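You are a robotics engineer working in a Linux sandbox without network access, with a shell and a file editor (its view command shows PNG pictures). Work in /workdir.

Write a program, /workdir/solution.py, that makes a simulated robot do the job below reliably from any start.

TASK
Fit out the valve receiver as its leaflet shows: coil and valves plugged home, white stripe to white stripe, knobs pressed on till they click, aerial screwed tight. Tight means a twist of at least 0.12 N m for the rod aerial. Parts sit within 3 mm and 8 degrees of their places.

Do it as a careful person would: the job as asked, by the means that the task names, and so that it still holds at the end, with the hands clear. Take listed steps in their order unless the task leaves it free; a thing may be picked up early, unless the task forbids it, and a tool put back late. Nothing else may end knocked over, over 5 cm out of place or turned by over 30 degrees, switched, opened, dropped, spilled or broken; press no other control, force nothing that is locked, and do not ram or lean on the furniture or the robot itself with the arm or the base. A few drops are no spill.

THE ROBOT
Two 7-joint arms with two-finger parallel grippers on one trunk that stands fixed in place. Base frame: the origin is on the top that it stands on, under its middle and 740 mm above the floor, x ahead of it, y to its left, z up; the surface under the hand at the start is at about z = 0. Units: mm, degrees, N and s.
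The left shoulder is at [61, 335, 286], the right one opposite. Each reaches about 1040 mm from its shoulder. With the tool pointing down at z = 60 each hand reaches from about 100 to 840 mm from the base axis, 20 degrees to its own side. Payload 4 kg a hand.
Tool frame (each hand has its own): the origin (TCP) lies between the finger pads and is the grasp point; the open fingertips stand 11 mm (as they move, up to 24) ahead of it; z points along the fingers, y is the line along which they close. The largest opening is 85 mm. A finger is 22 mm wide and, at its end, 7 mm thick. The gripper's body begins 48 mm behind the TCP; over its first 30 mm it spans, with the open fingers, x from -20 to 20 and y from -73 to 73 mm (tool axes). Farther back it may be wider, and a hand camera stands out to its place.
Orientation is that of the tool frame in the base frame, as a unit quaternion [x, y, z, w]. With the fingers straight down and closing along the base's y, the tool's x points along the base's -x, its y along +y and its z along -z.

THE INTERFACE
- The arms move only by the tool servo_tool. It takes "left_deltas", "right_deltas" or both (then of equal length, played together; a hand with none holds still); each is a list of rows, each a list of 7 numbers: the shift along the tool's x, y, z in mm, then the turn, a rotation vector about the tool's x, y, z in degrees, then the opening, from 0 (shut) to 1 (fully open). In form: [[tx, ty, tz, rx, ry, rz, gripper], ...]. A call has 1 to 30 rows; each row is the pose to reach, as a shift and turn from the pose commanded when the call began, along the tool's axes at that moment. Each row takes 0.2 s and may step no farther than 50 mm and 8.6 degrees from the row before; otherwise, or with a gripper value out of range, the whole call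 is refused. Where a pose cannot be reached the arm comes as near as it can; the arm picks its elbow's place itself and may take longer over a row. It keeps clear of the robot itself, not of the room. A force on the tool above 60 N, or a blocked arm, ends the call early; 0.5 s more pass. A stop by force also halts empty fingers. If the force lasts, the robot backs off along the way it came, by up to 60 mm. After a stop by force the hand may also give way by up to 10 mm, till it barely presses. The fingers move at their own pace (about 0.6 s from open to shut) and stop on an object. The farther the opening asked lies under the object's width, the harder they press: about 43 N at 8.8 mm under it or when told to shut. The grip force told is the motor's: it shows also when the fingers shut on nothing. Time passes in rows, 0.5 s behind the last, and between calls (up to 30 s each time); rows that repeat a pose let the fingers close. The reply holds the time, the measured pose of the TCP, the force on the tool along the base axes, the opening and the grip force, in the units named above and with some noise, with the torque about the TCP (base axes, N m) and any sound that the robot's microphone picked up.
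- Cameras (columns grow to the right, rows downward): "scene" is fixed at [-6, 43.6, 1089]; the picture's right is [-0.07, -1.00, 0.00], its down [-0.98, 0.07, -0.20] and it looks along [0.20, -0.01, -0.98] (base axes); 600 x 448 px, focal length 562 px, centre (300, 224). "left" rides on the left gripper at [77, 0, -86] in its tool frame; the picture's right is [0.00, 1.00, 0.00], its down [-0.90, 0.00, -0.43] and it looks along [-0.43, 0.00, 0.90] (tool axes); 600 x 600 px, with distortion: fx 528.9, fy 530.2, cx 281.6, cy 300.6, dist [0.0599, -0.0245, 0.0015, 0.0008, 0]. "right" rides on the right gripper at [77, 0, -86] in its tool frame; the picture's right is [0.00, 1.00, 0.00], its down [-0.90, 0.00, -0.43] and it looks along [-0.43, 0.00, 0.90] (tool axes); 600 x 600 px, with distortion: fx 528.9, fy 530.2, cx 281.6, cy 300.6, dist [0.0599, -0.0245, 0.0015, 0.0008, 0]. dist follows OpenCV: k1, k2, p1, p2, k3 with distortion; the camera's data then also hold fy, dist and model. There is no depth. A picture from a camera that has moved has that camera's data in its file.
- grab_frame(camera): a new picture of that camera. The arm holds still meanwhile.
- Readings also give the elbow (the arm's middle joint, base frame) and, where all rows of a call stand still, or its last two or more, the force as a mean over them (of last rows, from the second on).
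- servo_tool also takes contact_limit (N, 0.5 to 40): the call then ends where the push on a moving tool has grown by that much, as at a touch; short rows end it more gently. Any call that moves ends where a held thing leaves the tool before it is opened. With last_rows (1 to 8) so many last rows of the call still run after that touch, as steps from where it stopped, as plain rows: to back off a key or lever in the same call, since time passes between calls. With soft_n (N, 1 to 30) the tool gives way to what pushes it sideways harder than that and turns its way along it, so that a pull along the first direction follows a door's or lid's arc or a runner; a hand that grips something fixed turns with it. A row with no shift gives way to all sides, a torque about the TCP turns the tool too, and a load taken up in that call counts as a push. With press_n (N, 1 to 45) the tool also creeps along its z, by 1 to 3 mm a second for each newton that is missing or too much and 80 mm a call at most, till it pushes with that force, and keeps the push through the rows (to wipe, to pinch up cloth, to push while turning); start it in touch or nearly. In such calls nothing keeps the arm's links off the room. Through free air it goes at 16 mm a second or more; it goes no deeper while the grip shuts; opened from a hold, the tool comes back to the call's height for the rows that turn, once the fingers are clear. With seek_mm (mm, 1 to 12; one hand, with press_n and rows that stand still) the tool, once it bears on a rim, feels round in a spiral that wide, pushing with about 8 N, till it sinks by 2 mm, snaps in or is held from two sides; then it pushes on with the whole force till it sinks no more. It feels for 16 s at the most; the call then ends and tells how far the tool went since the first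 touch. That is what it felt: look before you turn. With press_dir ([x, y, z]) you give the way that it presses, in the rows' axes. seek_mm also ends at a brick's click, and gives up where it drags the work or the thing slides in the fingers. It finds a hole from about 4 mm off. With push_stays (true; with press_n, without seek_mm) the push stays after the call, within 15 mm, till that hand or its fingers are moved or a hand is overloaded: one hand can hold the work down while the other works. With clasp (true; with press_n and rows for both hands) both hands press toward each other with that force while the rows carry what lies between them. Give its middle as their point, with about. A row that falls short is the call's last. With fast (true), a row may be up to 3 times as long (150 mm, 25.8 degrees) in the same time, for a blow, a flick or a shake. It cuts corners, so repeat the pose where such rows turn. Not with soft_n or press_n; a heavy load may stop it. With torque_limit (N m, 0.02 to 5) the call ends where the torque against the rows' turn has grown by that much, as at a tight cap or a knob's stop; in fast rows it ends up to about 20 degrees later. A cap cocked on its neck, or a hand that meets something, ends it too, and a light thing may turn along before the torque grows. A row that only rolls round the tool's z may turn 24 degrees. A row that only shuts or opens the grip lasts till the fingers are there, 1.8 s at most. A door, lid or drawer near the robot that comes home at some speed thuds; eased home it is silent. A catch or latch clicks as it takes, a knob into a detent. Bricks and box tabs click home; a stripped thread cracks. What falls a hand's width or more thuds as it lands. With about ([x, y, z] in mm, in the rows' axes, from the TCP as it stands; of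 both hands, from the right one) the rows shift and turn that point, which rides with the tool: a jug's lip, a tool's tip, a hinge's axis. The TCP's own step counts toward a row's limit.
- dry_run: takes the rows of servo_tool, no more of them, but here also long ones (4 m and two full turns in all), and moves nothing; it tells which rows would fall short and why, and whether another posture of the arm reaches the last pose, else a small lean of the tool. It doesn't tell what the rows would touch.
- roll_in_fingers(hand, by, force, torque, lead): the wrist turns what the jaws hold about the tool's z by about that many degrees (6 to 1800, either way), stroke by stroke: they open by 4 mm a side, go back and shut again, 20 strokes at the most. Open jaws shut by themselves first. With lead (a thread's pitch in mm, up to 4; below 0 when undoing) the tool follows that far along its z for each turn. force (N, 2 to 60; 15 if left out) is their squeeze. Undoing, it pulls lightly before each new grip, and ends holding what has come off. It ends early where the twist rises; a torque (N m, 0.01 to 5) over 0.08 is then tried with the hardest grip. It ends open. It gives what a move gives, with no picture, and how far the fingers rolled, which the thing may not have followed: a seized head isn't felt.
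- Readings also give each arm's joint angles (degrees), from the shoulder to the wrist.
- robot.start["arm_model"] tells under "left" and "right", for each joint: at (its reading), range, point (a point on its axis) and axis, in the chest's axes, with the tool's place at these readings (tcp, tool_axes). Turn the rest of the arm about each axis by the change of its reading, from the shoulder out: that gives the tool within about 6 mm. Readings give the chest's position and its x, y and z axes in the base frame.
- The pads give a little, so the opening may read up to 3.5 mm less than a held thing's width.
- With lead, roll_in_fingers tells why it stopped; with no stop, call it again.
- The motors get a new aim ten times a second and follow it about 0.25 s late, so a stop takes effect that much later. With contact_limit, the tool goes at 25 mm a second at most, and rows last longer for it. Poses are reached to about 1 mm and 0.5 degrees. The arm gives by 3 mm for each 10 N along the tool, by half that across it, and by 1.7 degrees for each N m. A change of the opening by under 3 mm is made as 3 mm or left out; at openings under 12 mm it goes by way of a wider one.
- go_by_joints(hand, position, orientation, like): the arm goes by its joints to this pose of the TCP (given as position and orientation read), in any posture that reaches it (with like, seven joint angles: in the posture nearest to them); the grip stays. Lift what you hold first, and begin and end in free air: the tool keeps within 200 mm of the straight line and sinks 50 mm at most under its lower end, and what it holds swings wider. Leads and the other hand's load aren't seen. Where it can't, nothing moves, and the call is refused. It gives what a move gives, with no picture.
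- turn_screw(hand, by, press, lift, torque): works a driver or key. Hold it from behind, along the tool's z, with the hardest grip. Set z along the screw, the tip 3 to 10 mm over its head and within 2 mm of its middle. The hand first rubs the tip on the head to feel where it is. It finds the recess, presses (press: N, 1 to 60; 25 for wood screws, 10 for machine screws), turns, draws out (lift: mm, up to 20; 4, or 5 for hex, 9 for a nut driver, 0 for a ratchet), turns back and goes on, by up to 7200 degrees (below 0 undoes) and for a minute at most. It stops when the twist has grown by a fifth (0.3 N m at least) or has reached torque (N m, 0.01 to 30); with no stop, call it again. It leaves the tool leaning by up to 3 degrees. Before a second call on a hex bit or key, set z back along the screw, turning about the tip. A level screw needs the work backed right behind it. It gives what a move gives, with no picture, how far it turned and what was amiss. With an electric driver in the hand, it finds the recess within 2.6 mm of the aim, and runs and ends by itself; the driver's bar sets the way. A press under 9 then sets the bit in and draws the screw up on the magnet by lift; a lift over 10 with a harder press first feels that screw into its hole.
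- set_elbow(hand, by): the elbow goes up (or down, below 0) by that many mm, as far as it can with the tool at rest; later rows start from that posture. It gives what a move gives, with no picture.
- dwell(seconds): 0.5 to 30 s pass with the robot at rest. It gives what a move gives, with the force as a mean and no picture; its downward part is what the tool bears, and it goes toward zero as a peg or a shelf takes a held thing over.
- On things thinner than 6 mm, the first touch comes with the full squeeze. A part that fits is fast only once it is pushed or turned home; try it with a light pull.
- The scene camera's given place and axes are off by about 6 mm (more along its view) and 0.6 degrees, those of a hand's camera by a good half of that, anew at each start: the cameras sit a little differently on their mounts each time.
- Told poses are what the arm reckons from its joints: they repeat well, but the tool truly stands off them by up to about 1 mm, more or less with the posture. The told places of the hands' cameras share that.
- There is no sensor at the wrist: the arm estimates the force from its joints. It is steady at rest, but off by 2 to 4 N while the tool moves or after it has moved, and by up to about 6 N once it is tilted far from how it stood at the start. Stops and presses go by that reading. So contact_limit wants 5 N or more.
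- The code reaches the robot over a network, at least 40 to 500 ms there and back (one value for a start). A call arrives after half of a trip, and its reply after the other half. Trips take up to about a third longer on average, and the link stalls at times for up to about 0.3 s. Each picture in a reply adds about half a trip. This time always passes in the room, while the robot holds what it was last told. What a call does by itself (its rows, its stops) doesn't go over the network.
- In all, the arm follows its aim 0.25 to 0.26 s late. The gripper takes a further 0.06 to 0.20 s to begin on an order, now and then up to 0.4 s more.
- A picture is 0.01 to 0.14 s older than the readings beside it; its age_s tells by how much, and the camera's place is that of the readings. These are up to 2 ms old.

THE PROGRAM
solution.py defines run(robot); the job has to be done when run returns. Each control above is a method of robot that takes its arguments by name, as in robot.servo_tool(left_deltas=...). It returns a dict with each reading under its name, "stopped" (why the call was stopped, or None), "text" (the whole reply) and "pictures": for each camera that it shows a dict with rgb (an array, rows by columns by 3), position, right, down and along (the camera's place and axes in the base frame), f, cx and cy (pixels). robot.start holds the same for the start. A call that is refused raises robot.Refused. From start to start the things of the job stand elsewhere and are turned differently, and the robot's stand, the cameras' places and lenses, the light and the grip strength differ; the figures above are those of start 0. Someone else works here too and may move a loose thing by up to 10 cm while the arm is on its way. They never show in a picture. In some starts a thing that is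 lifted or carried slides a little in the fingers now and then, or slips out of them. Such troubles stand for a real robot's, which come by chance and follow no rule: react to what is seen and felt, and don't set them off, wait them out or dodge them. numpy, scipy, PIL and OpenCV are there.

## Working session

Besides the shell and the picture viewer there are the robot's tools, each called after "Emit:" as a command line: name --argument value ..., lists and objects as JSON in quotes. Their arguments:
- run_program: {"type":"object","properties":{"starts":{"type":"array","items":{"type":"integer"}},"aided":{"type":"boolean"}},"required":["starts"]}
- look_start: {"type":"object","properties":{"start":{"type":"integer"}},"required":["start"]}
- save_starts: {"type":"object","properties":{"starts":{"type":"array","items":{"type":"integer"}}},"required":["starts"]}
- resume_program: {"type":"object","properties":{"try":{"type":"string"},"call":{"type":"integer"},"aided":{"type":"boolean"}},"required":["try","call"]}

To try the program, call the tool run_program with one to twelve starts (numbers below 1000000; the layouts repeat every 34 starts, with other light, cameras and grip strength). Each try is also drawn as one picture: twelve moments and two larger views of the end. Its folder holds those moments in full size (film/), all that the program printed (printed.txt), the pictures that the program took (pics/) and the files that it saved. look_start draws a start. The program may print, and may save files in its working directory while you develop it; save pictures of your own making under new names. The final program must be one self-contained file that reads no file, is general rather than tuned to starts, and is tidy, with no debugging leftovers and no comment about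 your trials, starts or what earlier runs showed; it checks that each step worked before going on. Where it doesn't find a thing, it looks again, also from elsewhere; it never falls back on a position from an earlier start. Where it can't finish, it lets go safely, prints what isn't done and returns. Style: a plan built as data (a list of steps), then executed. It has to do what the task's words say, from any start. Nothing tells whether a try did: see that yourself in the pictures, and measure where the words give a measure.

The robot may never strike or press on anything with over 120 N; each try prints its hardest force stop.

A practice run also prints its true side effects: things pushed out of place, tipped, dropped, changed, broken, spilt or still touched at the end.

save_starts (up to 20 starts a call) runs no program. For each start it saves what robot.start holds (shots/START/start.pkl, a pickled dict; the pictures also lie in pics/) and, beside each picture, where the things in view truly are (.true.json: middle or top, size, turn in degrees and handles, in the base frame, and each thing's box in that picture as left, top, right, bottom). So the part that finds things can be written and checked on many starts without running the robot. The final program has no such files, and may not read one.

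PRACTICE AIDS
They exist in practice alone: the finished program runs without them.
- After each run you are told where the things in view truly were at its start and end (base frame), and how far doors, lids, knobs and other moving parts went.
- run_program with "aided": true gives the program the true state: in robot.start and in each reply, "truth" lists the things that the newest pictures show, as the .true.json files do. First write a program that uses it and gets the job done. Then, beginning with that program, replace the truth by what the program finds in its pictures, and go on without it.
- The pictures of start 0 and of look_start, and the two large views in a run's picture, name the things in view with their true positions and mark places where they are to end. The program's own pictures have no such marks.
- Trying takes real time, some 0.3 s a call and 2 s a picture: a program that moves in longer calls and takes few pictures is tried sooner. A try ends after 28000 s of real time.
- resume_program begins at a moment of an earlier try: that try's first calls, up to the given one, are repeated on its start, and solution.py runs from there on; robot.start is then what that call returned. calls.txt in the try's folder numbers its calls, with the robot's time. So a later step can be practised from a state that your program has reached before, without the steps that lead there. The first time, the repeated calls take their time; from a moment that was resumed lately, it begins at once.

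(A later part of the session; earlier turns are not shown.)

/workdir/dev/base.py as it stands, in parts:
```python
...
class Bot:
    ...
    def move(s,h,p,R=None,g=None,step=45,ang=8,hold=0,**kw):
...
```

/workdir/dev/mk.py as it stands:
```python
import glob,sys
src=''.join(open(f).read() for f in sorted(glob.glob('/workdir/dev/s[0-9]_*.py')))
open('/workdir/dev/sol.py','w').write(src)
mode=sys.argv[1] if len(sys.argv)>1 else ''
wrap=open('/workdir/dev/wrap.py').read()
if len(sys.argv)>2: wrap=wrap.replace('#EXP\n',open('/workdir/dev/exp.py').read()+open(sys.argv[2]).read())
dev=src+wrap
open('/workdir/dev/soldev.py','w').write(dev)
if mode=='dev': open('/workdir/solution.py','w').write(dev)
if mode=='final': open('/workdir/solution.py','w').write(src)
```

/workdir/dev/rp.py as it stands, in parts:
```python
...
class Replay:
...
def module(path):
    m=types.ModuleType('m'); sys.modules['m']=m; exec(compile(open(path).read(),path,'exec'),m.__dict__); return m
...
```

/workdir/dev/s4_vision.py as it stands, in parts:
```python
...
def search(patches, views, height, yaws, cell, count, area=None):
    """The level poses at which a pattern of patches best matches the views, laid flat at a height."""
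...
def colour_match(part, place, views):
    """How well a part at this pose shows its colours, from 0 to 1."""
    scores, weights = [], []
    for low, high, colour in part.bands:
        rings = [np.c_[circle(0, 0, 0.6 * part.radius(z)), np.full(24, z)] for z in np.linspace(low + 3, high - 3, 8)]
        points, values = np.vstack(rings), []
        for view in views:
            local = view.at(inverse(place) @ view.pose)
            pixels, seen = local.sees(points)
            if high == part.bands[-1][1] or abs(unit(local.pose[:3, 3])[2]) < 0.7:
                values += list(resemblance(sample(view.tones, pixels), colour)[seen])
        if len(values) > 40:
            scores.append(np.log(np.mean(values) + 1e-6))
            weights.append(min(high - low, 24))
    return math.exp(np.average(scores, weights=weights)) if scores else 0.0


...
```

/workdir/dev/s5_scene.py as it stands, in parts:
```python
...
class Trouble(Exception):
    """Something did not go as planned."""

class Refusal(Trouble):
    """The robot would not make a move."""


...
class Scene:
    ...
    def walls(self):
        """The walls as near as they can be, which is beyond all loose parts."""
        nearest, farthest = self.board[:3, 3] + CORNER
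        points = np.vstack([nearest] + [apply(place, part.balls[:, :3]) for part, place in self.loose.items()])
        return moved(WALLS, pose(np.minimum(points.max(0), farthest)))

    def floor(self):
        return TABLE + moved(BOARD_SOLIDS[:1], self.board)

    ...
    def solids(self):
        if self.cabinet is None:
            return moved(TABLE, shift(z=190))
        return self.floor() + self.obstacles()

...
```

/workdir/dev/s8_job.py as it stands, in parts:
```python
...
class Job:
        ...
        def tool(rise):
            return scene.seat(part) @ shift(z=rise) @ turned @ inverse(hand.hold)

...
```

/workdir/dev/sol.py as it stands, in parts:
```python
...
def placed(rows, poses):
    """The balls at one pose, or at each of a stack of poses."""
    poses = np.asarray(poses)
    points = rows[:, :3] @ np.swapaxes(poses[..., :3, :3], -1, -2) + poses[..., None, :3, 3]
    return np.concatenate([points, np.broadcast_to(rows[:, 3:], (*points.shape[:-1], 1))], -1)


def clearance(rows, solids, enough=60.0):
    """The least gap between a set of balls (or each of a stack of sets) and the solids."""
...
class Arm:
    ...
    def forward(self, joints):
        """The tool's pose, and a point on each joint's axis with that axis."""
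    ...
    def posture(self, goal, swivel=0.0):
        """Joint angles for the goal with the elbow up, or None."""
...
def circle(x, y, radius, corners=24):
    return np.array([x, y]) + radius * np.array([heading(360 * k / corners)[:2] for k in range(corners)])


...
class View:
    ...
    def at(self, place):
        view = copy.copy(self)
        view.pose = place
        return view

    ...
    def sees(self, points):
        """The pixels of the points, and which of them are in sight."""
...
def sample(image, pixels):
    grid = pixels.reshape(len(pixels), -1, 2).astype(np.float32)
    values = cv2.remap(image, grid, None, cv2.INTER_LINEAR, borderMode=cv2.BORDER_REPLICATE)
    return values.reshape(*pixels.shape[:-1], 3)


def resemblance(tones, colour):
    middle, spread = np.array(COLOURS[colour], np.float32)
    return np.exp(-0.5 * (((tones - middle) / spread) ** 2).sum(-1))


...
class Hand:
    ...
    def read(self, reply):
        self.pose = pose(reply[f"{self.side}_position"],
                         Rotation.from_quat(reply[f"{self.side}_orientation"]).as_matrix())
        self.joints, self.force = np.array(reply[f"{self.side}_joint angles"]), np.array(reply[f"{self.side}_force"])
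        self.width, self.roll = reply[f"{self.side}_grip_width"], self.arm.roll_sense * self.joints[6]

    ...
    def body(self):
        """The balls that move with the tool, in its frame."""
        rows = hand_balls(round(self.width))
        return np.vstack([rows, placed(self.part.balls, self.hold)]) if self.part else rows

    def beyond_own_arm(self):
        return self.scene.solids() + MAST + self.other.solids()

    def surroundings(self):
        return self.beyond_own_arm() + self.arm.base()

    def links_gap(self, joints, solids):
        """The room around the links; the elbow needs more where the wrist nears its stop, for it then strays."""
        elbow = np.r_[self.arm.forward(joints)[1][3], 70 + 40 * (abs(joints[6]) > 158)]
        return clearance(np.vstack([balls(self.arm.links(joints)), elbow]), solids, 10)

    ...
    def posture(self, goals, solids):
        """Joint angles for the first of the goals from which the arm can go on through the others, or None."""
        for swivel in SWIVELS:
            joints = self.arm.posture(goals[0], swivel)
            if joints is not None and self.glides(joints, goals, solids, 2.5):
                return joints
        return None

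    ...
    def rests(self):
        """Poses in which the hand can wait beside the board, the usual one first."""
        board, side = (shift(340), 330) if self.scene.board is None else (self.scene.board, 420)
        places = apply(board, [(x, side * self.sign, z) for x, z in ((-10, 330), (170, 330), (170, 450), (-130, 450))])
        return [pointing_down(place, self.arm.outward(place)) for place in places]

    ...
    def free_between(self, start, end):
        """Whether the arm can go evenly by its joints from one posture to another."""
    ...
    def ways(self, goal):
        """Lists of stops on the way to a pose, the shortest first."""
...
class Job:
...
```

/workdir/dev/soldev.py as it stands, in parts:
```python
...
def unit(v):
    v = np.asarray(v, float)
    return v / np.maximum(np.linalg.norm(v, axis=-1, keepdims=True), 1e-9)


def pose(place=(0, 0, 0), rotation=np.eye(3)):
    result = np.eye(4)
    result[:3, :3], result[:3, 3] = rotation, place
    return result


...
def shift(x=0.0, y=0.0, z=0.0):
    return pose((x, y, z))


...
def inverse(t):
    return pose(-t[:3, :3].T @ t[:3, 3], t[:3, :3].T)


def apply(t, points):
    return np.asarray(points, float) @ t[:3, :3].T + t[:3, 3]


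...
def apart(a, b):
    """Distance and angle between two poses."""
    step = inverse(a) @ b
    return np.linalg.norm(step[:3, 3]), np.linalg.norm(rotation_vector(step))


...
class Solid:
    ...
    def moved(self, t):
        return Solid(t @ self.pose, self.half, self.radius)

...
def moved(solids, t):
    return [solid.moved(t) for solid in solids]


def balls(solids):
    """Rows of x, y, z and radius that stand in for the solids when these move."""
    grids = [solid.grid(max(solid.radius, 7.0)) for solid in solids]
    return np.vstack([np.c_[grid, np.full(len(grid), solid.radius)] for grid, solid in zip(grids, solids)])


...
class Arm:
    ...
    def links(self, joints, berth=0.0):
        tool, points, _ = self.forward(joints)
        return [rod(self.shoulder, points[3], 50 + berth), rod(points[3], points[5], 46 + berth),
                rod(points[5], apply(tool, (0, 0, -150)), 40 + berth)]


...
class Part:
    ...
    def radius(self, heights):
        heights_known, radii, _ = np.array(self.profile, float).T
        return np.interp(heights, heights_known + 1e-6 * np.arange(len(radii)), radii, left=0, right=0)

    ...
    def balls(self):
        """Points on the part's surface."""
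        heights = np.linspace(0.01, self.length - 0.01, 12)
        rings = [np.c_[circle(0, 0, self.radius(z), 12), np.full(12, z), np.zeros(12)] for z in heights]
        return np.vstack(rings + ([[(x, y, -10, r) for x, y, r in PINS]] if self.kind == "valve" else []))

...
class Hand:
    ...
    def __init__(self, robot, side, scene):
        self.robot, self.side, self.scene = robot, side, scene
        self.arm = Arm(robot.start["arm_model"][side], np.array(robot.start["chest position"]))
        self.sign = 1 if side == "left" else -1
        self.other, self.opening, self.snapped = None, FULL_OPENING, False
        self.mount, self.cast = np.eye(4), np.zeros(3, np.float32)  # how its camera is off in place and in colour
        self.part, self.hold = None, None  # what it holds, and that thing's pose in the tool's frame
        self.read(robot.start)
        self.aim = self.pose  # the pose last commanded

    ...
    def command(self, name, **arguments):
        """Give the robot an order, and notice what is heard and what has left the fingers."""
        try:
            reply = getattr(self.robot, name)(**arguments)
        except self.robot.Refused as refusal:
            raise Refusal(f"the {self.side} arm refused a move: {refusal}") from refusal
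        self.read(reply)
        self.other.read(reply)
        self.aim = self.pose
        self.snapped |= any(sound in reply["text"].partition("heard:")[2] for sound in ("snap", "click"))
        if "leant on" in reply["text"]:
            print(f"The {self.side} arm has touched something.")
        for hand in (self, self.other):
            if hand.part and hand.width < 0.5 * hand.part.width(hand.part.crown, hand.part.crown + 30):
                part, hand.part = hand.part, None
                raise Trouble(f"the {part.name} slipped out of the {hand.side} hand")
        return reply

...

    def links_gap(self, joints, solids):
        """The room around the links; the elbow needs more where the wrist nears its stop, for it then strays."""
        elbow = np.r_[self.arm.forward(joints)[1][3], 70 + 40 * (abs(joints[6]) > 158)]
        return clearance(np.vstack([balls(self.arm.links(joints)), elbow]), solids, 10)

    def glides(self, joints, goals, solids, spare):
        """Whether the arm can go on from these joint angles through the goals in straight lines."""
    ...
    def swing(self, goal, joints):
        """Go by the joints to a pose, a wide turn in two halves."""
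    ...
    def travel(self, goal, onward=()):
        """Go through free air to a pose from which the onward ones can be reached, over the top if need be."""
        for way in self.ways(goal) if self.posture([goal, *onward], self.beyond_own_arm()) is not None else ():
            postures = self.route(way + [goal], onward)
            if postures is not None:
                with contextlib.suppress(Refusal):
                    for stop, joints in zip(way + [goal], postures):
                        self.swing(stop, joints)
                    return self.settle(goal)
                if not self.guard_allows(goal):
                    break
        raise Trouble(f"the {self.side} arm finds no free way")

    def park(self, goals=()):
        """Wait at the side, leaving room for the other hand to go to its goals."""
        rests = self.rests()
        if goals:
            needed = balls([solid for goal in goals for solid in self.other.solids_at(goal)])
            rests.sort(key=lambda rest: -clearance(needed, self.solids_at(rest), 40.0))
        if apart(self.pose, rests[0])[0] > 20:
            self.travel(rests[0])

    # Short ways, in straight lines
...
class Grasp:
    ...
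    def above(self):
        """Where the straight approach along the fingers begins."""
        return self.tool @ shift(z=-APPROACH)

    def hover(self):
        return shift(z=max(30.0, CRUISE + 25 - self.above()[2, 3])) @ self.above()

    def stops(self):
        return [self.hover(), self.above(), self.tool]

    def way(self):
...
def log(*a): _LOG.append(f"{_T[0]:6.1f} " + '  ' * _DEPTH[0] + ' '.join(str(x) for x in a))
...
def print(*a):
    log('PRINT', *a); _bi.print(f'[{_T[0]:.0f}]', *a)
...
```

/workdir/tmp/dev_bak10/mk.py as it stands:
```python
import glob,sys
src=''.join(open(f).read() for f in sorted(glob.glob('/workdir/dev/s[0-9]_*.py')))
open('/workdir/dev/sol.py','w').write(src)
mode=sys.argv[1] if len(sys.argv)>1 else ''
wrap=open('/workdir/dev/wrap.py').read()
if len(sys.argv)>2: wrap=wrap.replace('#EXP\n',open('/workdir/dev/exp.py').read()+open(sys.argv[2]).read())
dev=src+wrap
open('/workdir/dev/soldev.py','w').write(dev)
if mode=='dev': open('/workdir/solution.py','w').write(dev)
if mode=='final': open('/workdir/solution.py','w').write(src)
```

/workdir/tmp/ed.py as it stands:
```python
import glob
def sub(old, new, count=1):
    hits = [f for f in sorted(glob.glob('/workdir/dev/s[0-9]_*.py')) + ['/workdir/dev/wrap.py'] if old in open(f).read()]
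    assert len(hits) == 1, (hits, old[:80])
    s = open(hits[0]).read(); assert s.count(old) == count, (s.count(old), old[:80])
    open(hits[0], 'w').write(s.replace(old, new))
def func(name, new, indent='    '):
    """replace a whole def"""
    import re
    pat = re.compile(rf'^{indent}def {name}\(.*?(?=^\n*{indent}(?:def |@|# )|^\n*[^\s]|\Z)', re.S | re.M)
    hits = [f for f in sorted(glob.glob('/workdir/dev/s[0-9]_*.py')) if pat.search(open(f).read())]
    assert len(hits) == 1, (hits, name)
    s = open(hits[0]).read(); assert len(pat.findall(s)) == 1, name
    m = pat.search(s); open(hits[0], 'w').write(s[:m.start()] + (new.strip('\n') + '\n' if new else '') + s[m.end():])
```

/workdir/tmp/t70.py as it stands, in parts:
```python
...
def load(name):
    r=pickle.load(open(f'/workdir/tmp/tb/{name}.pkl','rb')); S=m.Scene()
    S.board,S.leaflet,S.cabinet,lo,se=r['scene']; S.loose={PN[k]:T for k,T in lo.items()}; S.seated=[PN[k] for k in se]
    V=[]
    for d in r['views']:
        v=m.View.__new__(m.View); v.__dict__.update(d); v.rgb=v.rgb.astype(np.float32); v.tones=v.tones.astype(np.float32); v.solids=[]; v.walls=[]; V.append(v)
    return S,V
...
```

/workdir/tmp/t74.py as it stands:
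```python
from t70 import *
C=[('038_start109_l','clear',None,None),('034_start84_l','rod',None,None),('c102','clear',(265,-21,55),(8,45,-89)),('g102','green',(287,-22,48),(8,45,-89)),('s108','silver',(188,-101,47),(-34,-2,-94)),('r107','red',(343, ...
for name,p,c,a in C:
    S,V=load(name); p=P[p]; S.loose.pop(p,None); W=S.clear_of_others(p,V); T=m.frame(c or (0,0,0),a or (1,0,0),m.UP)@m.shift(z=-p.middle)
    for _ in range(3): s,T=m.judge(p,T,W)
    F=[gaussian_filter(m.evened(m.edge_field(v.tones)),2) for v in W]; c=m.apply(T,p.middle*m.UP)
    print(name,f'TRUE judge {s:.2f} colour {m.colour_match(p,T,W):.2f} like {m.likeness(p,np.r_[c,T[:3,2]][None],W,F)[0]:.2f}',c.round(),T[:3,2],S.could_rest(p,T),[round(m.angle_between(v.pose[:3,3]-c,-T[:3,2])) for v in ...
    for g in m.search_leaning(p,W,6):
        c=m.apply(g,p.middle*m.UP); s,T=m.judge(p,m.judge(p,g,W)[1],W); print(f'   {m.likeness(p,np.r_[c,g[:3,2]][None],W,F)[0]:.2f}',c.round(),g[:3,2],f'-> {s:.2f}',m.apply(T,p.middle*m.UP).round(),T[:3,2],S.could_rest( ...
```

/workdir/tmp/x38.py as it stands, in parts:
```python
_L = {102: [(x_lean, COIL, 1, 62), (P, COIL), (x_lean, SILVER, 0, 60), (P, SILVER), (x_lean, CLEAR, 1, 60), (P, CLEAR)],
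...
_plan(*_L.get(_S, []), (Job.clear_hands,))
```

```bash
cd /workdir && cat dev/rp.py && cat > tmp/t76.py <<'EOF'
import sys; sys.path.insert(0,'/workdir/dev')
from rp import *
np.set_printoptions(suppress=True,precision=0,linewidth=200)
m=module('/workdir/dev/sol.py')
def state(d,N):
    R=Replay('/workdir/runs/'+d); r=pickle.load(open(R.d+'/rec.pkl','rb')); J=m.Job(R)
    J.scene.board,J.scene.leaflet,J.scene.cabinet,lo=r['scene']
    for n,a,q in R.calls[:N]:
        if not isinstance(q,str) and 'left_position' in q:
            for h in J.hands: h.read(q); h.aim=h.pose
    return J
def why(h,goal):
    S=h.beyond_own_arm()
    print('at',h.joints,'links',h.links_gap(h.joints,S),'body',m.clearance(m.placed(h.body(),h.pose),h.surroundings()))
    seen=[]
    for way in h.ways(goal):
        s=(way+[goal])[0]
        if any(np.allclose(s,t) for t in seen): continue
        seen.append(s); j=h.posture([s],S)
        if j is None: print(s[:3,3],'no posture'); continue
        steps=np.linspace(h.joints,j,14)
        print(s[:3,3],j,h.free_between(h.joints,j),m.clearance(m.placed(h.body(),[h.arm.forward(q)[0] for q in steps]),h.surroundings(),20),np.array([h.links_gap(q,S) for q in steps]))
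if __name__=='__main__':
    J=state('041_start108',124); print(J.right.arm.limits.T); why(J.right,J.right.rests()[0])
    J=state('041_start102',49); why(J.right,J.right.rests()[0])
EOF
python tmp/t76.py; tmp/L 041 107 340 352 200 | cut -c1-200; tmp/L 041 109 160 172 260 | cut -c1-260; grep -v REFUSED runs/041_start102/log.txt | grep -v dry | awk '$1>=384' | cut -c1-250 | head -20
```

```text
"""offline replay: exec(open) the run's own solution.py (or current dev source) against its recorded replies"""
import sys,pickle,glob,cv2,numpy as np,types,os
sys.path.insert(0,'/workdir/dev'); sys.path.insert(0,'/workdir/tmp')
from mont import mont
class Refused(Exception): pass
class End(BaseException): pass
class Replay:
    Refused=Refused
    def __init__(s,d,upto=None):
        s.d=d; r=pickle.load(open(d+'/rec.pkl','rb')); s.start=r['start']; s.calls=r['calls']; s.n=0; s.upto=upto or len(s.calls)
        s.files=sorted((f for f in glob.glob(d+'/pics/*.png') if not os.path.basename(f).startswith('000_')),key=lambda f:int(os.path.basename(f).split('_')[0])); s.k=0
    def __getattr__(s,name):
        def call(**k):
            if s.n>=s.upto: raise End
            n,a,r=s.calls[s.n]; s.n+=1
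            if n!=name: print('DIVERGED at',s.n,n,name); raise End
            if isinstance(r,str): raise Refused(r)
            r=dict(r); r['pictures']={c:dict(p) for c,p in r['pictures'].items()}
            for c,p in r['pictures'].items():
                p['rgb']=cv2.imread(s.files[s.k])[...,::-1]; s.k+=1
            return r
        return call
def module(path):
    m=types.ModuleType('m'); sys.modules['m']=m; exec(compile(open(path).read(),path,'exec'),m.__dict__); return m
def draw(m,shape,T,v,size=300,half=75,text=''):
    L=v.at(m.inverse(T)@v.pose); P,D=shape.edges(L.pose[:3,3]); uv,ok=L.sees(P)
    c0=np.array([[0,0,shape.middle]]); c=L.sees(c0)[0][0]; h=half*v.focal[0]/np.linalg.norm(L.pose[:3,3]-c0); s=size/2/h
    im=cv2.warpAffine(v.rgb[...,::-1].astype(np.uint8),np.array([[s,0,size/2-s*c[0]],[0,s,size/2-s*c[1]]]),(size,size),flags=cv2.INTER_CUBIC)
    for u,o in zip((uv-c)*s+size/2,ok): cv2.circle(im,(int(u[0]*8),int(u[1]*8)),3,(0,255,0) if o else (0,0,255),-1,cv2.LINE_AA,3)
    cv2.putText(im,text,(3,12),0,0.42,(0,255,255),1)
    return im
def fits(d,upto=None,keep=lambda n,shape,fn:True):
    """replays and returns the module and all fits as (call number, caller, shape, start, result, views)"""
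    m=module(d+'/solution.py'); R=Replay(d,upto); out=[]; f0=m._fit0
    def f(shape,start,views,*a,**k):
        r=f0(shape,start,views,*a,**k); fr=sys._getframe(2); names=[]
        while fr and len(names)<4: names.append(fr.f_code.co_name); fr=fr.f_back
        fn='<'.join(names)
        if keep(R.n,shape,fn): out.append((R.n,fn,shape,start,r,views))
        return r
    m._fit0=f; m._bi=types.SimpleNamespace(print=lambda *a:None)
    try: m.run(R,save=False)
    except End: pass
    return m,out
if __name__=='__main__':
    d=sys.argv[1]; ns=[int(x) for x in sys.argv[2].split(',')]; name=sys.argv[3]; half=float(sys.argv[4]) if len(sys.argv)>4 else 70
    m,F=fits(d,max(ns),lambda n,s,fn:n in ns and name in getattr(s,'name','cab') and '_sc' not in fn)
    ims=[]
    for n in ns:
        c=[f for f in F if f[0]==n]
        if c:
            f=c[-1] if 'check_hold' not in c[-1][1] else max(c,key=lambda f:f[4].support)
            ims+=[draw(m,f[2],f[4].pose,v,400,half,f'#{n} {f[1][:24]} {f[4].support:.2f}') for v in f[4].views[-4:]]
    mont(ims,min(4,len(ims)),'/workdir/tmp/a.png')
[[-175. -126. -175.    2. -175. -117. -175.]
 [ 175.  126.  175.  145.  175.  117.  175.]]
at [ 162.   31.   48.  127.   32.   68. -139.] links 10.0 body 41.35968335719271
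[ 351. -505.  330.] [-31.   4.   0.  98.   0.  78.   0.] False [20. 20. 20. 20. 20. 20. 20. 20. 20. 20. 20. 20. 20. 20.] [ 10. -41.  10.  10.  10.  10.  10.  10.  10.  10.  10.  10.  10.  10.]
[131. -91. 245.] [ 127.   25.    0.  126.   41.   82. -158.] True [20. 20. 20. 20. 20. 20. 20. 20. 20. 20. 20. 20. 20. 20.] [10. 10. 10. 10. 10. 10. 10. 10. 10. 10. 10. 10. 10. 10.]
[131. -91. 299.] [ 127.   17.    0.  122.   41.   91. -151.] True [20. 20. 20. 20. 20. 20. 20. 20. 20. 20. 20. 20. 20. 20.] [10. 10. 10. 10. 10.  9.  9.  8.  8.  8.  9. 10. 10. 10.]
[ 400. -100.  360.] [34. 13.  0. 81.  0. 85.  0.] False [20. 20. 20. 20. 20. 20. 20. 20. 20. 20. 20. 20. 20. 20.] [ 10. -26. -49.  -3.  10.  10.  10.  10.  10.  10.  10.  10.  10.  10.]
[330.  50. 420.] [ 54.  22.   0.  58.   0. 100.   0.] False [20. 20. 20. 20. 20. 20. 20. 20. 20. 20. 20. 20. 20. 20.] [ 10. -22. -47. -37.  -0.  10.  10.  10.  10.  10.  10.  10.  10.  10.]
[ 531. -505.  330.] [-21.  27.   0.  67.   0.  86.   0.] False [20. 20. 20. 20. 20. 20. 20. 20. 20. 20. 20. 20. 20. 20.] [ 10. -50.  -7.  10.  10.  10.  10.  10.  10.  10.  10.  10.  10.  10.]
[ 531. -505.  450.] [-21.  29.   0.  41.   0. 110.   0.] False [20. 20. 20. 20. 20. 20. 20. 20. 20. 20. 20. 20. 20. 20.] [ 10. -53.  -7.  10.  10.  10.  10.  10.  10.  10.  10.  10.  10.  10.]
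[ 231. -505.  450.] [-46.  -9.   0.  88.   0. 101.   0.] False [20. 20. 20. 20. 20. 20. 20. 20. 20. 20. 20. 20. 20. 20.] [ 10. -40.  10.  10.  10.  10.  10.  10.  10.  10.  10.  10.  10.  10.]
at [  94.   72.   46.   50.   -2.  118. -142.] links 9.08434157236222 body 60.0
[ 301. -456.  330.] [-28.  -5.   0. 107.  -0.  78.   0.] False [20. 20. 20. 20. 20. 20. 20. 20. 20. 20. 20. 20. 20. 20.] [ 9. -6. 10. 10. 10. 10. 10. 10. 10. 10. 10. 10. 10. 10.]
[256.  57. 244.] no posture
[256.  57. 304.] no posture
[ 400. -100.  360.] [34. 13.  0. 81. -0. 85.  0.] False [20. 20. 20. 20. 20. 20. 20. 20. 20. 20. 20. 20. 20. 20.] [ 9. 10. -8. 10. 10. 10. 10. 10. 10. 10. 10. 10. 10. 10.]
[330.  50. 420.] [ 54.  22.   0.  58.   0. 100.   0.] False [20. 20. 20. 20. 20. 20. 20. 20. 20. 20. 20. 20. 20. 20.] [ 9. 10. 10.  0.  8. 10. 10. 10. 10. 10. 10. 10. 10. 10.]
[ 481. -456.  330.] [-17.  18.   0.  81.  -0.  81.   0.] False [20. 20. 20. 20. 20. 20. 20. 20. 20. 20. 20. 20. 20. 20.] [ 9. -3. 10. 10. 10. 10. 10. 10. 10. 10. 10. 10. 10. 10.]
[ 481. -456.  450.] [-17.  18.   0.  58.   0. 104.   0.] False [20. 20. 20. 20. 20. 20. 20. 20. 20. 20. 20. 20. 20. 20.] [ 9. -8. 10. 10. 10. 10. 10. 10. 10. 10. 10. 10. 10. 10.]
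[ 181. -456.  450.] [-47. -18.   0.  95.  -0. 104.   0.] False [20. 20. 20. 20. 20. 20. 20. 20. 20. 20. 20. 20. 20. 20.] [  9. -10.  10.  10.  10.  10.  10.  10.  10.  10.  10.  10.  10.  10.]
 343.2 #133 servo l [351.7 311.9 39.9] J [-1 29 -2 138 -11 10 -125] F [0.1 -0.6 -0.4] w 49.6 0.0 tz 0.26 {'cl': 8}
 345.0 #134 servo l [351.5 311.9 39.8] J [-1 29 -2 138 -11 10 -125] F [0.3 -0.3 -0.1] w 29.6 41.0 tz 0.28 
 346.7 #135 servo l [351. 311.8 64.6] J [1 24 0 137 -10 16 -126] F [2.1 1.3 -0.6] w 29.6 40.4 tz -0.14 
 348.8 #136 servo l [351.4 312. 250.2] J [3 0 3 118 -3 59 -134] F [1.7 0.2 0.3] w 29.6 40.3 tz -0.06 
 348.8 #137 pic left
 348.8 check_hold left [11.2 0.5 13.] [-100. -0.3 2.3]
 348.8 PRINT Trouble: the left arm finds no free way.
 348.8 > recover 
 348.8 #138 pic left
 348.8 check_hold left [11. 0.4 13.4] [-100. 0. 2.4]
 348.8 PRINT Trouble: the left arm finds no free way.
 348.8 > recover 
 161.6 #52 go_by l [417.4 -22.3 280.9] J [18 58 -23 43 -24 115 130] F [-3.6 2.1 -2.7] w 36.4 41.1 tz 0.44 
 163.6 #53 servo l [417.1 -22.3 102.4] J [17 70 -22 52 -18 98 141] F [-3.7 2.4 -1.4] w 36.4 41.6 tz 0.48 
 166.3 #54 servo l [417.6 -22.2 72.7] J [17 73 -22 52 -17 96 142] F [-1.9 2. -2.4] w 36.4 41.9 tz 0.35 {'cl': 6.0} the left forearm leant on something, up to 15 N
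 166.3 PRINT The left arm has touched something.
 166.3 PRINT x: leaned clear valve [408.8 -26.3 54.6] [61.2 7.3 -78.7]
 167.6 #55 servo l [417.6 -22.2 72.7] J [17 73 -22 52 -17 96 142] F [-1.8 1.9 -1.8] w 56.9 0.1 tz 0.3 the left forearm leant on something, up to 5 N
 167.6 PRINT The left arm has touched something.
 168.7 #56 servo l [460.7 -9.5 109.4] J [17 75 -22 37 -17 109 140] F [-4.1 0.4 -1.1] w 56.9 0.1 tz 0.16 the left forearm leant on something, up to 36 N hardest press of base, trunk or arm so far: 36 N
 168.7 PRINT The left arm has touched something.
 170.8 #57 servo l [464.5 -7.8 233.1] J [11 73 -58 31 6 118 120] F [-2.4 0.7 -2.2] w 56.9 0.1 tz 0.19 the left forearm leant on something, up to 41 N hardest press of base, trunk or arm so far: 37 N
 170.8 PRINT The left arm has touched something.
 170.8 > push_home clear valve
 170.8 > pick_up clear valve
 170.8 > find_again clear valve
 384.1     #106 servo l [262.2 -18.2 102.4] J [ -25   88  -41  134  -90   34 -149] F [0.  0.1 1.3] w 29.4 38.0 tz -0.09  the left upper arm leant on something, up to 49 N hardest press of base, trunk or arm so far: 48 N stops so far: 1 stopped in row
 384.1     PRINT The left arm has touched something.
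 384.1   > hand_over left
 384.1     #107 pic left
 384.1     check_hold left [ 5.7 -0.4 19.7] [-90.6  -0.9 -42.4]
 384.1     TROUBLE the left arm finds no free way
 384.1 PRINT Trouble: the left arm finds no free way.
 384.1 > recover 
 395.3   #168 servo l [261.1 -18.1 125. ] J [ -25   85  -43  136  -93   35 -149] F [ 0.3 -0.5  0.2] w 29.4 37.7 tz -0.2  the left upper arm leant on something, up to 17 N hardest press of base, trunk or arm so far: 48 N stops so far: 2 stopped in row
 395.3   PRINT The left arm has touched something.
 395.3 > push_home green coil
 395.3   > hand_over left
 395.3     #169 pic left
 395.3     check_hold left [ 5.5 -0.3 19.7] [-90.4  -0.8 -42.8]
 395.3     TROUBLE the left arm finds no free way
 395.3 PRINT Trouble: the left arm finds no free way.
 395.3 > recover 
 406.1   #230 servo l [258.2 -20.7 189.6] J [ -26   75  -50  140  -97   35 -156] F [ 1.4 -0.7 -0.3] w 29.4 37.7 tz -0.36  the left upper arm leant on something, up to 23 N hardest press of base, trunk or arm so far: 48 N stops so far: 3 stopped in ro
 406.1   PRINT The left arm has touched something.
 406.1   > put_down left
```

```bash
cd /workdir && cat > tmp/t77.py <<'EOF'
import sys; sys.path.insert(0,'/workdir/tmp')
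from t76 import *
import re
for f in sorted(glob.glob('/workdir/runs/0[2-4]*/log.txt')):
    d=f.split('/')[-2]; L=[l for l in open(f) if 'leant on' in l]
    for l in L[:4]:
        n=int(l.split()[1][1:])
        try: J=state(d,n)
        except Exception as e: print(d,'?',e); break
        h=J.left if 'the left' in l else J.right; S=J.scene
        G=dict(walls=S.walls(),leaflet=m.moved(m.LEAFLET_SOLIDS,S.leaflet),cab=m.moved(m.CABINET_SOLIDS,S.cabinet),mast=m.MAST,other=h.other.solids(),floor=S.floor())
        print(d,n,re.search(r'the \w+ (.*) leant on something, up to (\d+)',l).groups(),h.joints,[{k:round(float(m.clearance(m.balls([s]),g))) for k,g in G.items() if m.clearance(m.balls([s]),g)<50} for s in h.arm.links(h.joints)],h.arm.forward(h.joints)[1][[3,5]].tolist().__repr__()[:0],h.arm.forward(h.joints)[1][3],h.arm.forward(h.joints)[1][5],m.apply(m.inverse(S.leaflet),h.arm.forward(h.joints)[1][5]))
EOF
python tmp/t77.py; grep -n "find_board" runs/041_start109/log.txt | head -3
```

```text
030_start20 237 ('upper arm', '53') [-29.  35. -22. 116. -22.  40.  98.] [{'walls': -5}, {'walls': -1}, {'walls': 41}]  [267. 453. 631.] [437. 418. 369.] [-104.  518.  369.]
030_start20 238 ('upper arm', '67') [-29.  35. -22. 116. -22.  41.  98.] [{'walls': -5}, {'walls': -1}, {'walls': 41}]  [268. 453. 631.] [439. 417. 369.] [-102.  517.  369.]
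030_start20 239 ('upper arm', '13') [-31.  19. -24. 105. -22.  67.  88.] [{'walls': 45}, {'walls': 34}, {'walls': 40}]  [169. 404. 685.] [438. 418. 522.] [-103.  518.  522.]
030_start8 341 ('upper arm', '46') [103. -21.  74. 122.  24.  68. 139.] [{'walls': -22}, {'walls': -18}, {}]  [102. 466. 682.] [319. 278. 554.] [-240.  352.  554.]
030_start8 345 ('upper arm', '20') [ 21.  -6.  28. 124.   3.  61. 170.] [{}, {}, {}]  [ 21. 352. 704.] [297. 370. 555.] [-266.  443.  555.]
040_start102 124 ('forearm', '4') [ 34.  69.  -4.  51. -24. 101. 149.] [{}, {'walls': 45, 'leaflet': 23}, {'leaflet': 29}]  [ 390. -116.  434.] [604.  54. 278.] [108. 106. 278.]
040_start102 125 ('forearm', '6') [ 33.  58.  -6.  43. -26. 117. 139.] [{}, {'walls': 44}, {}]  [ 363. -138.  506.] [605.  54. 445.] [109. 106. 445.]
041_start102 106 ('upper arm', '49') [ -25.   88.  -41.  134.  -90.   34. -149.] [{'walls': -22}, {'walls': -18}, {}]  [437. 516. 305.] [312. 286. 131.] [-184.  341.  131.]
041_start102 168 ('upper arm', '17') [ -25.   85.  -43.  136.  -93.   35. -149.] [{'walls': -22}, {'walls': -18}, {}]  [435. 516. 328.] [310. 286. 153.] [-186.  341.  153.]
041_start102 230 ('upper arm', '23') [ -26.   75.  -50.  140.  -97.   35. -156.] [{'walls': -18}, {'walls': -14}, {}]  [421. 512. 402.] [310. 283. 218.] [-186.  338.  218.]
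041_start102 392 ('upper arm', '32') [ -26.   73.  -52.  141.  -98.   35. -158.] [{'walls': -17}, {'walls': -13}, {}]  [417. 511. 416.] [310. 281. 231.] [-186.  336.  231.]
041_start109 54 ('forearm', '15') [ 17.  73. -22.  52. -17.  96. 142.] [{}, {'walls': 41, 'leaflet': 5}, {'walls': 47, 'leaflet': 11}]  [445. 218. 412.] [659.  52. 252.] [112. -49. 252.]
041_start109 55 ('forearm', '5') [ 17.  73. -22.  52. -17.  96. 142.] [{}, {'walls': 41, 'leaflet': 5}, {'walls': 47, 'leaflet': 11}]  [445. 218. 412.] [659.  52. 252.] [112. -49. 252.]
041_start109 56 ('forearm', '36') [ 17.  75. -22.  37. -17. 109. 140.] [{}, {'walls': -3, 'leaflet': -9}, {'walls': 3, 'leaflet': -3}]  [451. 218. 394.] [702.  62. 288.] [155. -39. 288.]
041_start109 57 ('forearm', '41') [ 11.  73. -58.  31.   6. 118. 120.] [{}, {'walls': -5}, {'walls': 1}]  [455. 261. 413.] [704.  69. 414.] [157. -32. 414.]
```

View /workdir/runs/041_start109/film.png

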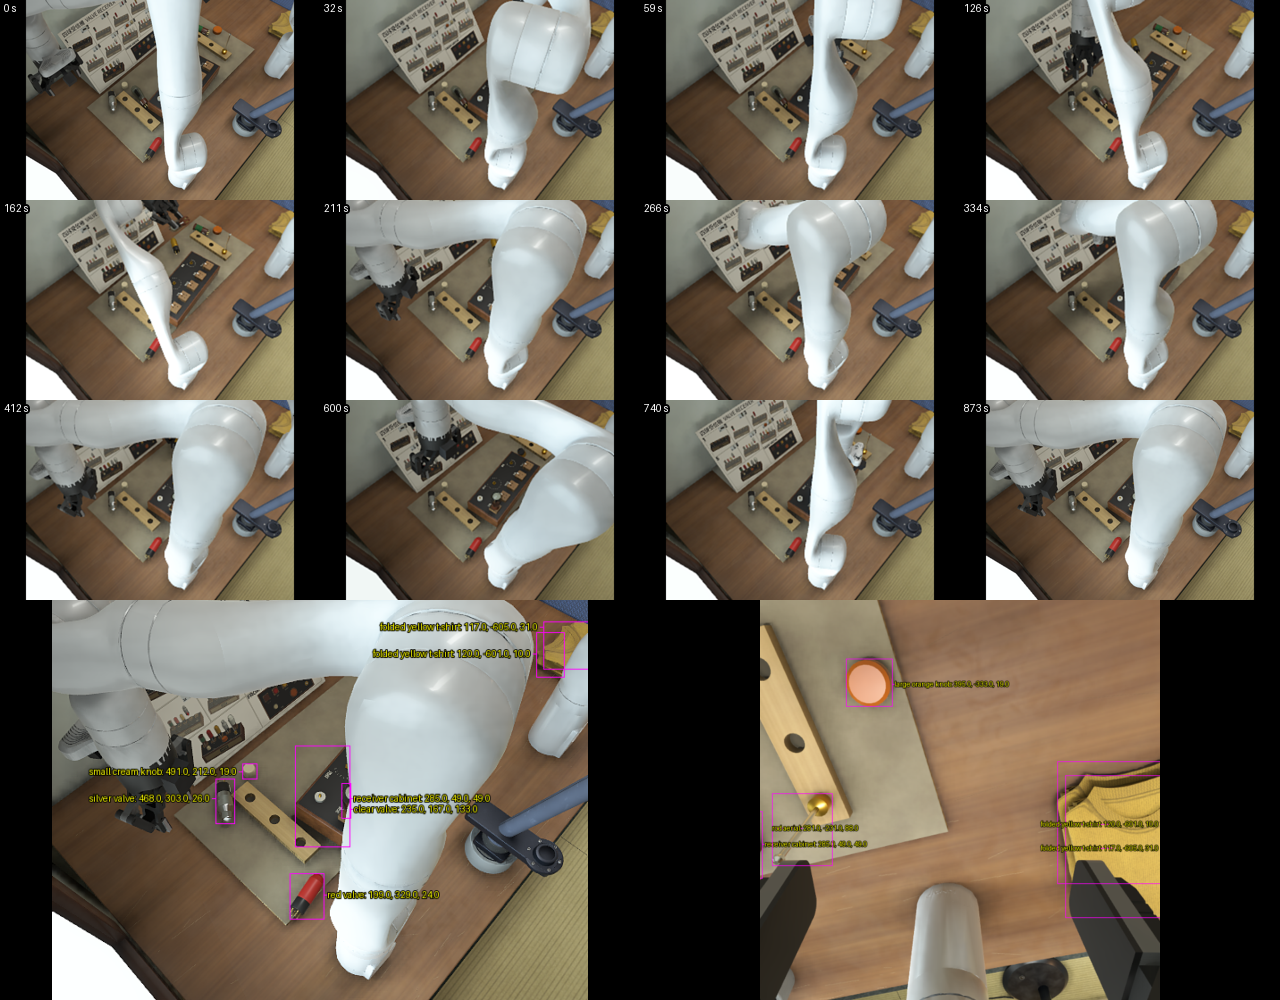

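```bash
cd /workdir/tmp && grep -n "Refusal" ../dev/s[0-9]*.py ../dev/wrap.py; cat > e93.py <<'EOF'
from ed import *
sub('''class Refusal(Trouble):
    """The robot would not make a move."""''','''class NoWay(Trouble):
    """An arm cannot make a move."""''')
sub('raise Refusal(f"the {self.side} arm refused', 'raise NoWay(f"the {self.side} arm refused')
sub('contextlib.suppress(Refusal)', 'contextlib.suppress(NoWay)')
sub('raise Trouble(f"the {self.side} arm finds no free way")', 'raise NoWay(f"the {self.side} arm finds no free way")')
func('links_gap', '''
    def links_gap(self, joints, solids):
        """The room around the links; the elbow needs more where the wrist nears its stop, for it then strays."""
        bulges = np.c_[self.arm.forward(joints)[1][[3, 5]], (70 + 40 * (abs(joints[6]) > 158), 70)]
        return clearance(np.vstack([balls(self.arm.links(joints)), bulges]), solids, 10)
''')
sub('''                    for stop, joints in zip(way + [goal], postures):
''','''                    for stop, joints in zip(way + [goal], postures):
                        self.trail.append((self.pose, self.joints))
''')
sub('''        self.read(robot.start)
''','''        self.trail = collections.deque(maxlen=8)  # the poses and postures from which it last set out
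        self.read(robot.start)
''')
sub('''    def park(self, goals=()):''','''    def back_out(self):
        """Return to the last posture of the trail to which the way is free; tells whether there was one."""
        while self.trail:
            place, joints = self.trail.pop()
            gap = clearance(placed(self.body(), place), self.surroundings())
            if gap > 15 and self.free_between(self.joints, joints):
                self.swing(place, joints)
                return True
        return False

    def park(self, goals=()):''')
sub('''        if apart(self.pose, rests[0])[0] > 20:
            self.travel(rests[0])
''','''        while apart(self.pose, rests[0])[0] > 20:
            try:
                self.travel(rests[0])
            except NoWay:
                if not self.back_out():
                    raise
''')
sub('''        if "leant on" in reply["text"]:
            print(f"The {self.side} arm has touched something.")
''','''        if "leant on" in reply["text"] and name != "set_elbow":
            print(f"The {self.side} arm has touched something.")
            self.command("set_elbow", hand=self.side, by=100)
''')
sub('''        return [self.hover(), self.above(), self.tool]
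''','''        return [self.hover(), self.above(), self.tool, shift(z=self.hover()[2, 3] - self.tool[2, 3]) @ self.tool]
''')
sub('''            if high == part.bands[-1][1] or abs(unit(local.pose[:3, 3])[2]) < 0.7:
''','''            eye = local.pose[:3, 3]
            if low and eye[2] < 0:
                seen &= np.linalg.norm(points[:, :2] + eye[:2] * (points[:, 2:] - low) / -eye[2], axis=1) > part.radius(low)
            if high == part.bands[-1][1] or abs(unit(eye)[2]) < 0.7:
''')
EOF
python e93.py && cd .. && python dev/mk.py && cd tmp && time python t74.py | awk '/TRUE/{n=0} n++<4'
```

```text
../dev/s5_scene.py:15:class Refusal(Trouble):
../dev/s6_hand.py:42:            raise Refusal(f"the {self.side} arm refused a move: {refusal}") from refusal
../dev/s6_hand.py:186:                with contextlib.suppress(Refusal):
038_start109_l TRUE judge 0.00 colour 0.00 like 0.00 [0. 0. 0.] [1. 0. 0.] False []
   0.26 [380. 172.  51.] [ 0.6  -0.13 -0.79] -> 0.37 [375. 172.  54.] [ 0.59 -0.14 -0.79] True
   0.17 [263. 219.  39.] [-0.92 -0.09 -0.37] -> 0.15 [260. 219.  32.] [-0.9  -0.15 -0.4 ] False
   0.17 [379. 171.  52.] [ 0.63 -0.5   0.6 ] -> 0.14 [374. 179.  32.] [ 0.61 -0.52  0.6 ] False
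034_start84_l TRUE judge 0.00 colour 0.00 like 0.00 [ 6. -0.  2.] [ 1.   -0.01  0.05] False []
   0.35 [458. 126.  56.] [ 0.53  0.43 -0.73] -> 0.50 [458. 125.  52.] [ 0.56  0.54 -0.63] True
   0.23 [ 162. -596.   67.] [-0.24 -0.27 -0.93] -> 0.28 [ 159. -598.   67.] [-0.25 -0.23 -0.94] True
   0.21 [ 177. -593.   59.] [0.69 0.27 0.67] -> 0.25 [ 175. -594.   59.] [0.71 0.23 0.67] True
c102 TRUE judge 0.37 colour 0.58 like 0.15 [265. -21.  56.] [ 0.08  0.49 -0.87] True [41, 22, 43]
   0.16 [266. -10.  50.] [ 0.09  0.65 -0.75] -> 0.37 [265. -21.  56.] [ 0.08  0.49 -0.87] True
   0.15 [ 364. -230.   70.] [-0.26  0.1   0.96] -> 0.15 [ 367. -233.   71.] [-0.37  0.2   0.9 ] True
   0.13 [ 405. -402.   59.] [-0.15  0.13 -0.98] -> 0.10 [ 403. -403.   52.] [-0.1   0.13 -0.99] True
g102 TRUE judge 0.00 colour 0.00 like 0.14 [287. -21.  51.] [ 0.05  0.48 -0.87] True [12, 38]
   0.18 [289. -17.  49.] [ 0.06  0.52 -0.85] -> 0.00 [287. -21.  51.] [ 0.05  0.48 -0.88] True
   0.15 [290. -10.  46.] [0.26 0.69 0.67] -> 0.12 [289. -12.  42.] [0.19 0.48 0.86] False
   0.12 [293.  -5.  43.] [-0.22 -0.77  0.59] -> 0.34 [289. -12.  38.] [-0.05 -0.54  0.84] False
s108 TRUE judge 0.26 colour 0.18 like 0.17 [190. -99.  49.] [-0.28  0.05 -0.96] True [10, 12, 20]
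   0.17 [190. -96.  54.] [-0.32  0.02 -0.95] -> 0.26 [190. -99.  49.] [-0.28  0.04 -0.96] True
   0.15 [377. 506.  51.] [ 0.29  0.35 -0.89] -> 0.13 [378. 501.  60.] [ 0.21  0.35 -0.91] True
   0.15 [195. -97.  66.] [0.28 0.08 0.96] -> 0.17 [200. -98.  63.] [ 0.23 -0.07  0.97] True
r107 TRUE judge 0.55 colour 0.67 like 0.20 [341. -61.  49.] [ 0.5  -0.04 -0.87] True [35, 31]
   0.26 [345. -63.  48.] [ 0.37  0.05 -0.93] -> 0.34 [345. -62.  44.] [ 0.34  0.08 -0.94] True
   0.16 [347. -57.  60.] [0.23 0.29 0.93] -> 0.18 [343. -57.  61.] [0.27 0.34 0.9 ] True
   0.09 [358. 306.  48.] [-0.29  0.19 -0.94] -> 0.14 [357. 305.  47.] [-0.22  0.26 -0.94] True
c109 TRUE judge 0.48 colour 0.77 like 0.11 [399.  32.  52.] [ 0.66  0.11 -0.75] True [35]
   0.16 [406.  35.  52.] [ 0.59  0.13 -0.8 ] -> 0.48 [399.  32.  52.] [ 0.66  0.11 -0.75] True
   0.16 [ 396. -274.   39.] [-0.94 -0.08  0.32] -> 0.16 [ 397. -272.   37.] [-0.91 -0.05  0.41] True
   0.15 [401.  34.  70.] [0.23 0.14 0.96] -> 0.23 [396.  32.  66.] [0.26 0.17 0.95] True
g109 TRUE judge 0.42 colour 0.58 like 0.16 [ 348. -143.   45.] [ 0.06 -0.53 -0.85] True [39, 9]
   0.20 [ 348. -147.   48.] [ 0.01 -0.34 -0.94] -> 0.38 [ 349. -146.   43.] [ 0.05 -0.39 -0.92] True
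   0.19 [ 348. -144.   61.] [-0.01 -0.29  0.96] -> 0.16 [ 349. -144.   56.] [ 0.01 -0.34  0.94] True
   0.08 [297. 222.  42.] [0.87 0.04 0.49] -> 0.15 [298. 221.  29.] [0.94 0.04 0.34] False
real	0m53.351s
user	0m54.988s
sys	0m1.491s
```

```bash
cd /workdir/tmp && cat > e94.py <<'EOF'
from ed import *
func('colour_match','''
def colour_match(part, place, views):
    """How well a part at this pose shows its colours, from 0 to 1; seen from an end, it hides some of them."""
    scores, weights = [], []
    for low, high, colour in part.bands:
        rings = [np.c_[circle(0, 0, 0.6 * part.radius(z)), np.full(24, z)] for z in np.linspace(low + 3, high - 3, 8)]
        points, values = np.vstack(rings), []
        for view in views:
            local = view.at(inverse(place) @ view.pose)
            (pixels, seen), eye = local.sees(points), unit(local.pose[:3, 3])
            if low and eye[2] < -0.7:
                passing = points + eye * (low - points[:, 2:]) / eye[2]
                seen &= np.linalg.norm(passing[:, :2], axis=1) > part.radius(low)
            elif abs(eye[2]) > 0.7 and high < part.bands[-1][1]:
                continue
            values += list(resemblance(sample(view.tones, pixels), colour)[seen])
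        if len(values) > 40:
            scores.append(np.log(np.mean(values) + 1e-6))
            weights.append(min(high - low, 24))
    return math.exp(np.average(scores, weights=weights)) if scores else 0.0
''',indent='')
EOF
python e94.py && cd .. && python dev/mk.py dev tmp/x38.py && cd tmp && time python t74.py | awk '/TRUE/{n=0} n++<2'; cd ..; awk 'length>120' dev/sol.py; grep -n "stops()" dev/s[0-9]*.py
```

```text
038_start109_l TRUE judge 0.00 colour 0.00 like 0.00 [0. 0. 0.] [1. 0. 0.] False []
   0.26 [381. 172.  51.] [ 0.62 -0.11 -0.78] -> 0.37 [375. 172.  54.] [ 0.59 -0.14 -0.79] True
034_start84_l TRUE judge 0.00 colour 0.00 like 0.00 [ 6. -0.  2.] [ 1.   -0.01  0.05] False []
   0.39 [457. 126.  56.] [ 0.51  0.45 -0.73] -> 0.51 [458. 125.  52.] [ 0.56  0.54 -0.63] True
c102 TRUE judge 0.36 colour 0.56 like 0.15 [265. -21.  56.] [ 0.08  0.49 -0.87] True [41, 22, 43]
   0.16 [273. -12.  51.] [ 0.27  0.6  -0.75] -> 0.35 [265. -21.  56.] [ 0.08  0.5  -0.86] True
g102 TRUE judge 0.38 colour 0.47 like 0.14 [287. -21.  51.] [ 0.05  0.48 -0.87] True [12, 38]
   0.18 [289. -17.  49.] [ 0.11  0.56 -0.82] -> 0.38 [287. -21.  51.] [ 0.05  0.48 -0.88] True
s108 TRUE judge 0.26 colour 0.18 like 0.17 [190. -99.  49.] [-0.28  0.05 -0.96] True [10, 12, 20]
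   0.17 [190. -97.  53.] [-0.33  0.05 -0.94] -> 0.26 [190. -99.  49.] [-0.28  0.05 -0.96] True
r107 TRUE judge 0.55 colour 0.67 like 0.20 [341. -61.  49.] [ 0.5  -0.04 -0.87] True [35, 31]
   0.27 [345. -63.  48.] [ 0.39  0.03 -0.92] -> 0.55 [341. -61.  49.] [ 0.5  -0.04 -0.87] True
c109 TRUE judge 0.48 colour 0.77 like 0.11 [399.  32.  52.] [ 0.66  0.11 -0.75] True [35]
   0.17 [ 401. -275.   37.] [-0.94 -0.17  0.3 ] -> 0.18 [ 395. -279.   32.] [-0.95 -0.21  0.24] True
g109 TRUE judge 0.42 colour 0.58 like 0.16 [ 348. -143.   45.] [ 0.06 -0.53 -0.85] True [39, 9]
   0.20 [ 349. -154.   46.] [ 0.05 -0.49 -0.87] -> 0.35 [ 349. -147.   24.] [ 0.05 -0.35 -0.94] False
dev/s7_grasp.py:97:        if grasp.cost < (best.cost if best else np.inf) and grasp.hand.can_pass(grasp.stops()):
dev/s8_job.py:102:        hand, (place, *onward), views = grasp.hand, grasp.stops(), []
dev/s8_job.py:162:                    and hand.glides(hand.joints, grasp.stops(), self.scene.solids(), 0.5))
dev/s8_job.py:169:            if not all(hand.guard_allows(goal) for goal in grasp.stops()):
real	0m55.515s
user	0m54.859s
sys	0m1.447s
```

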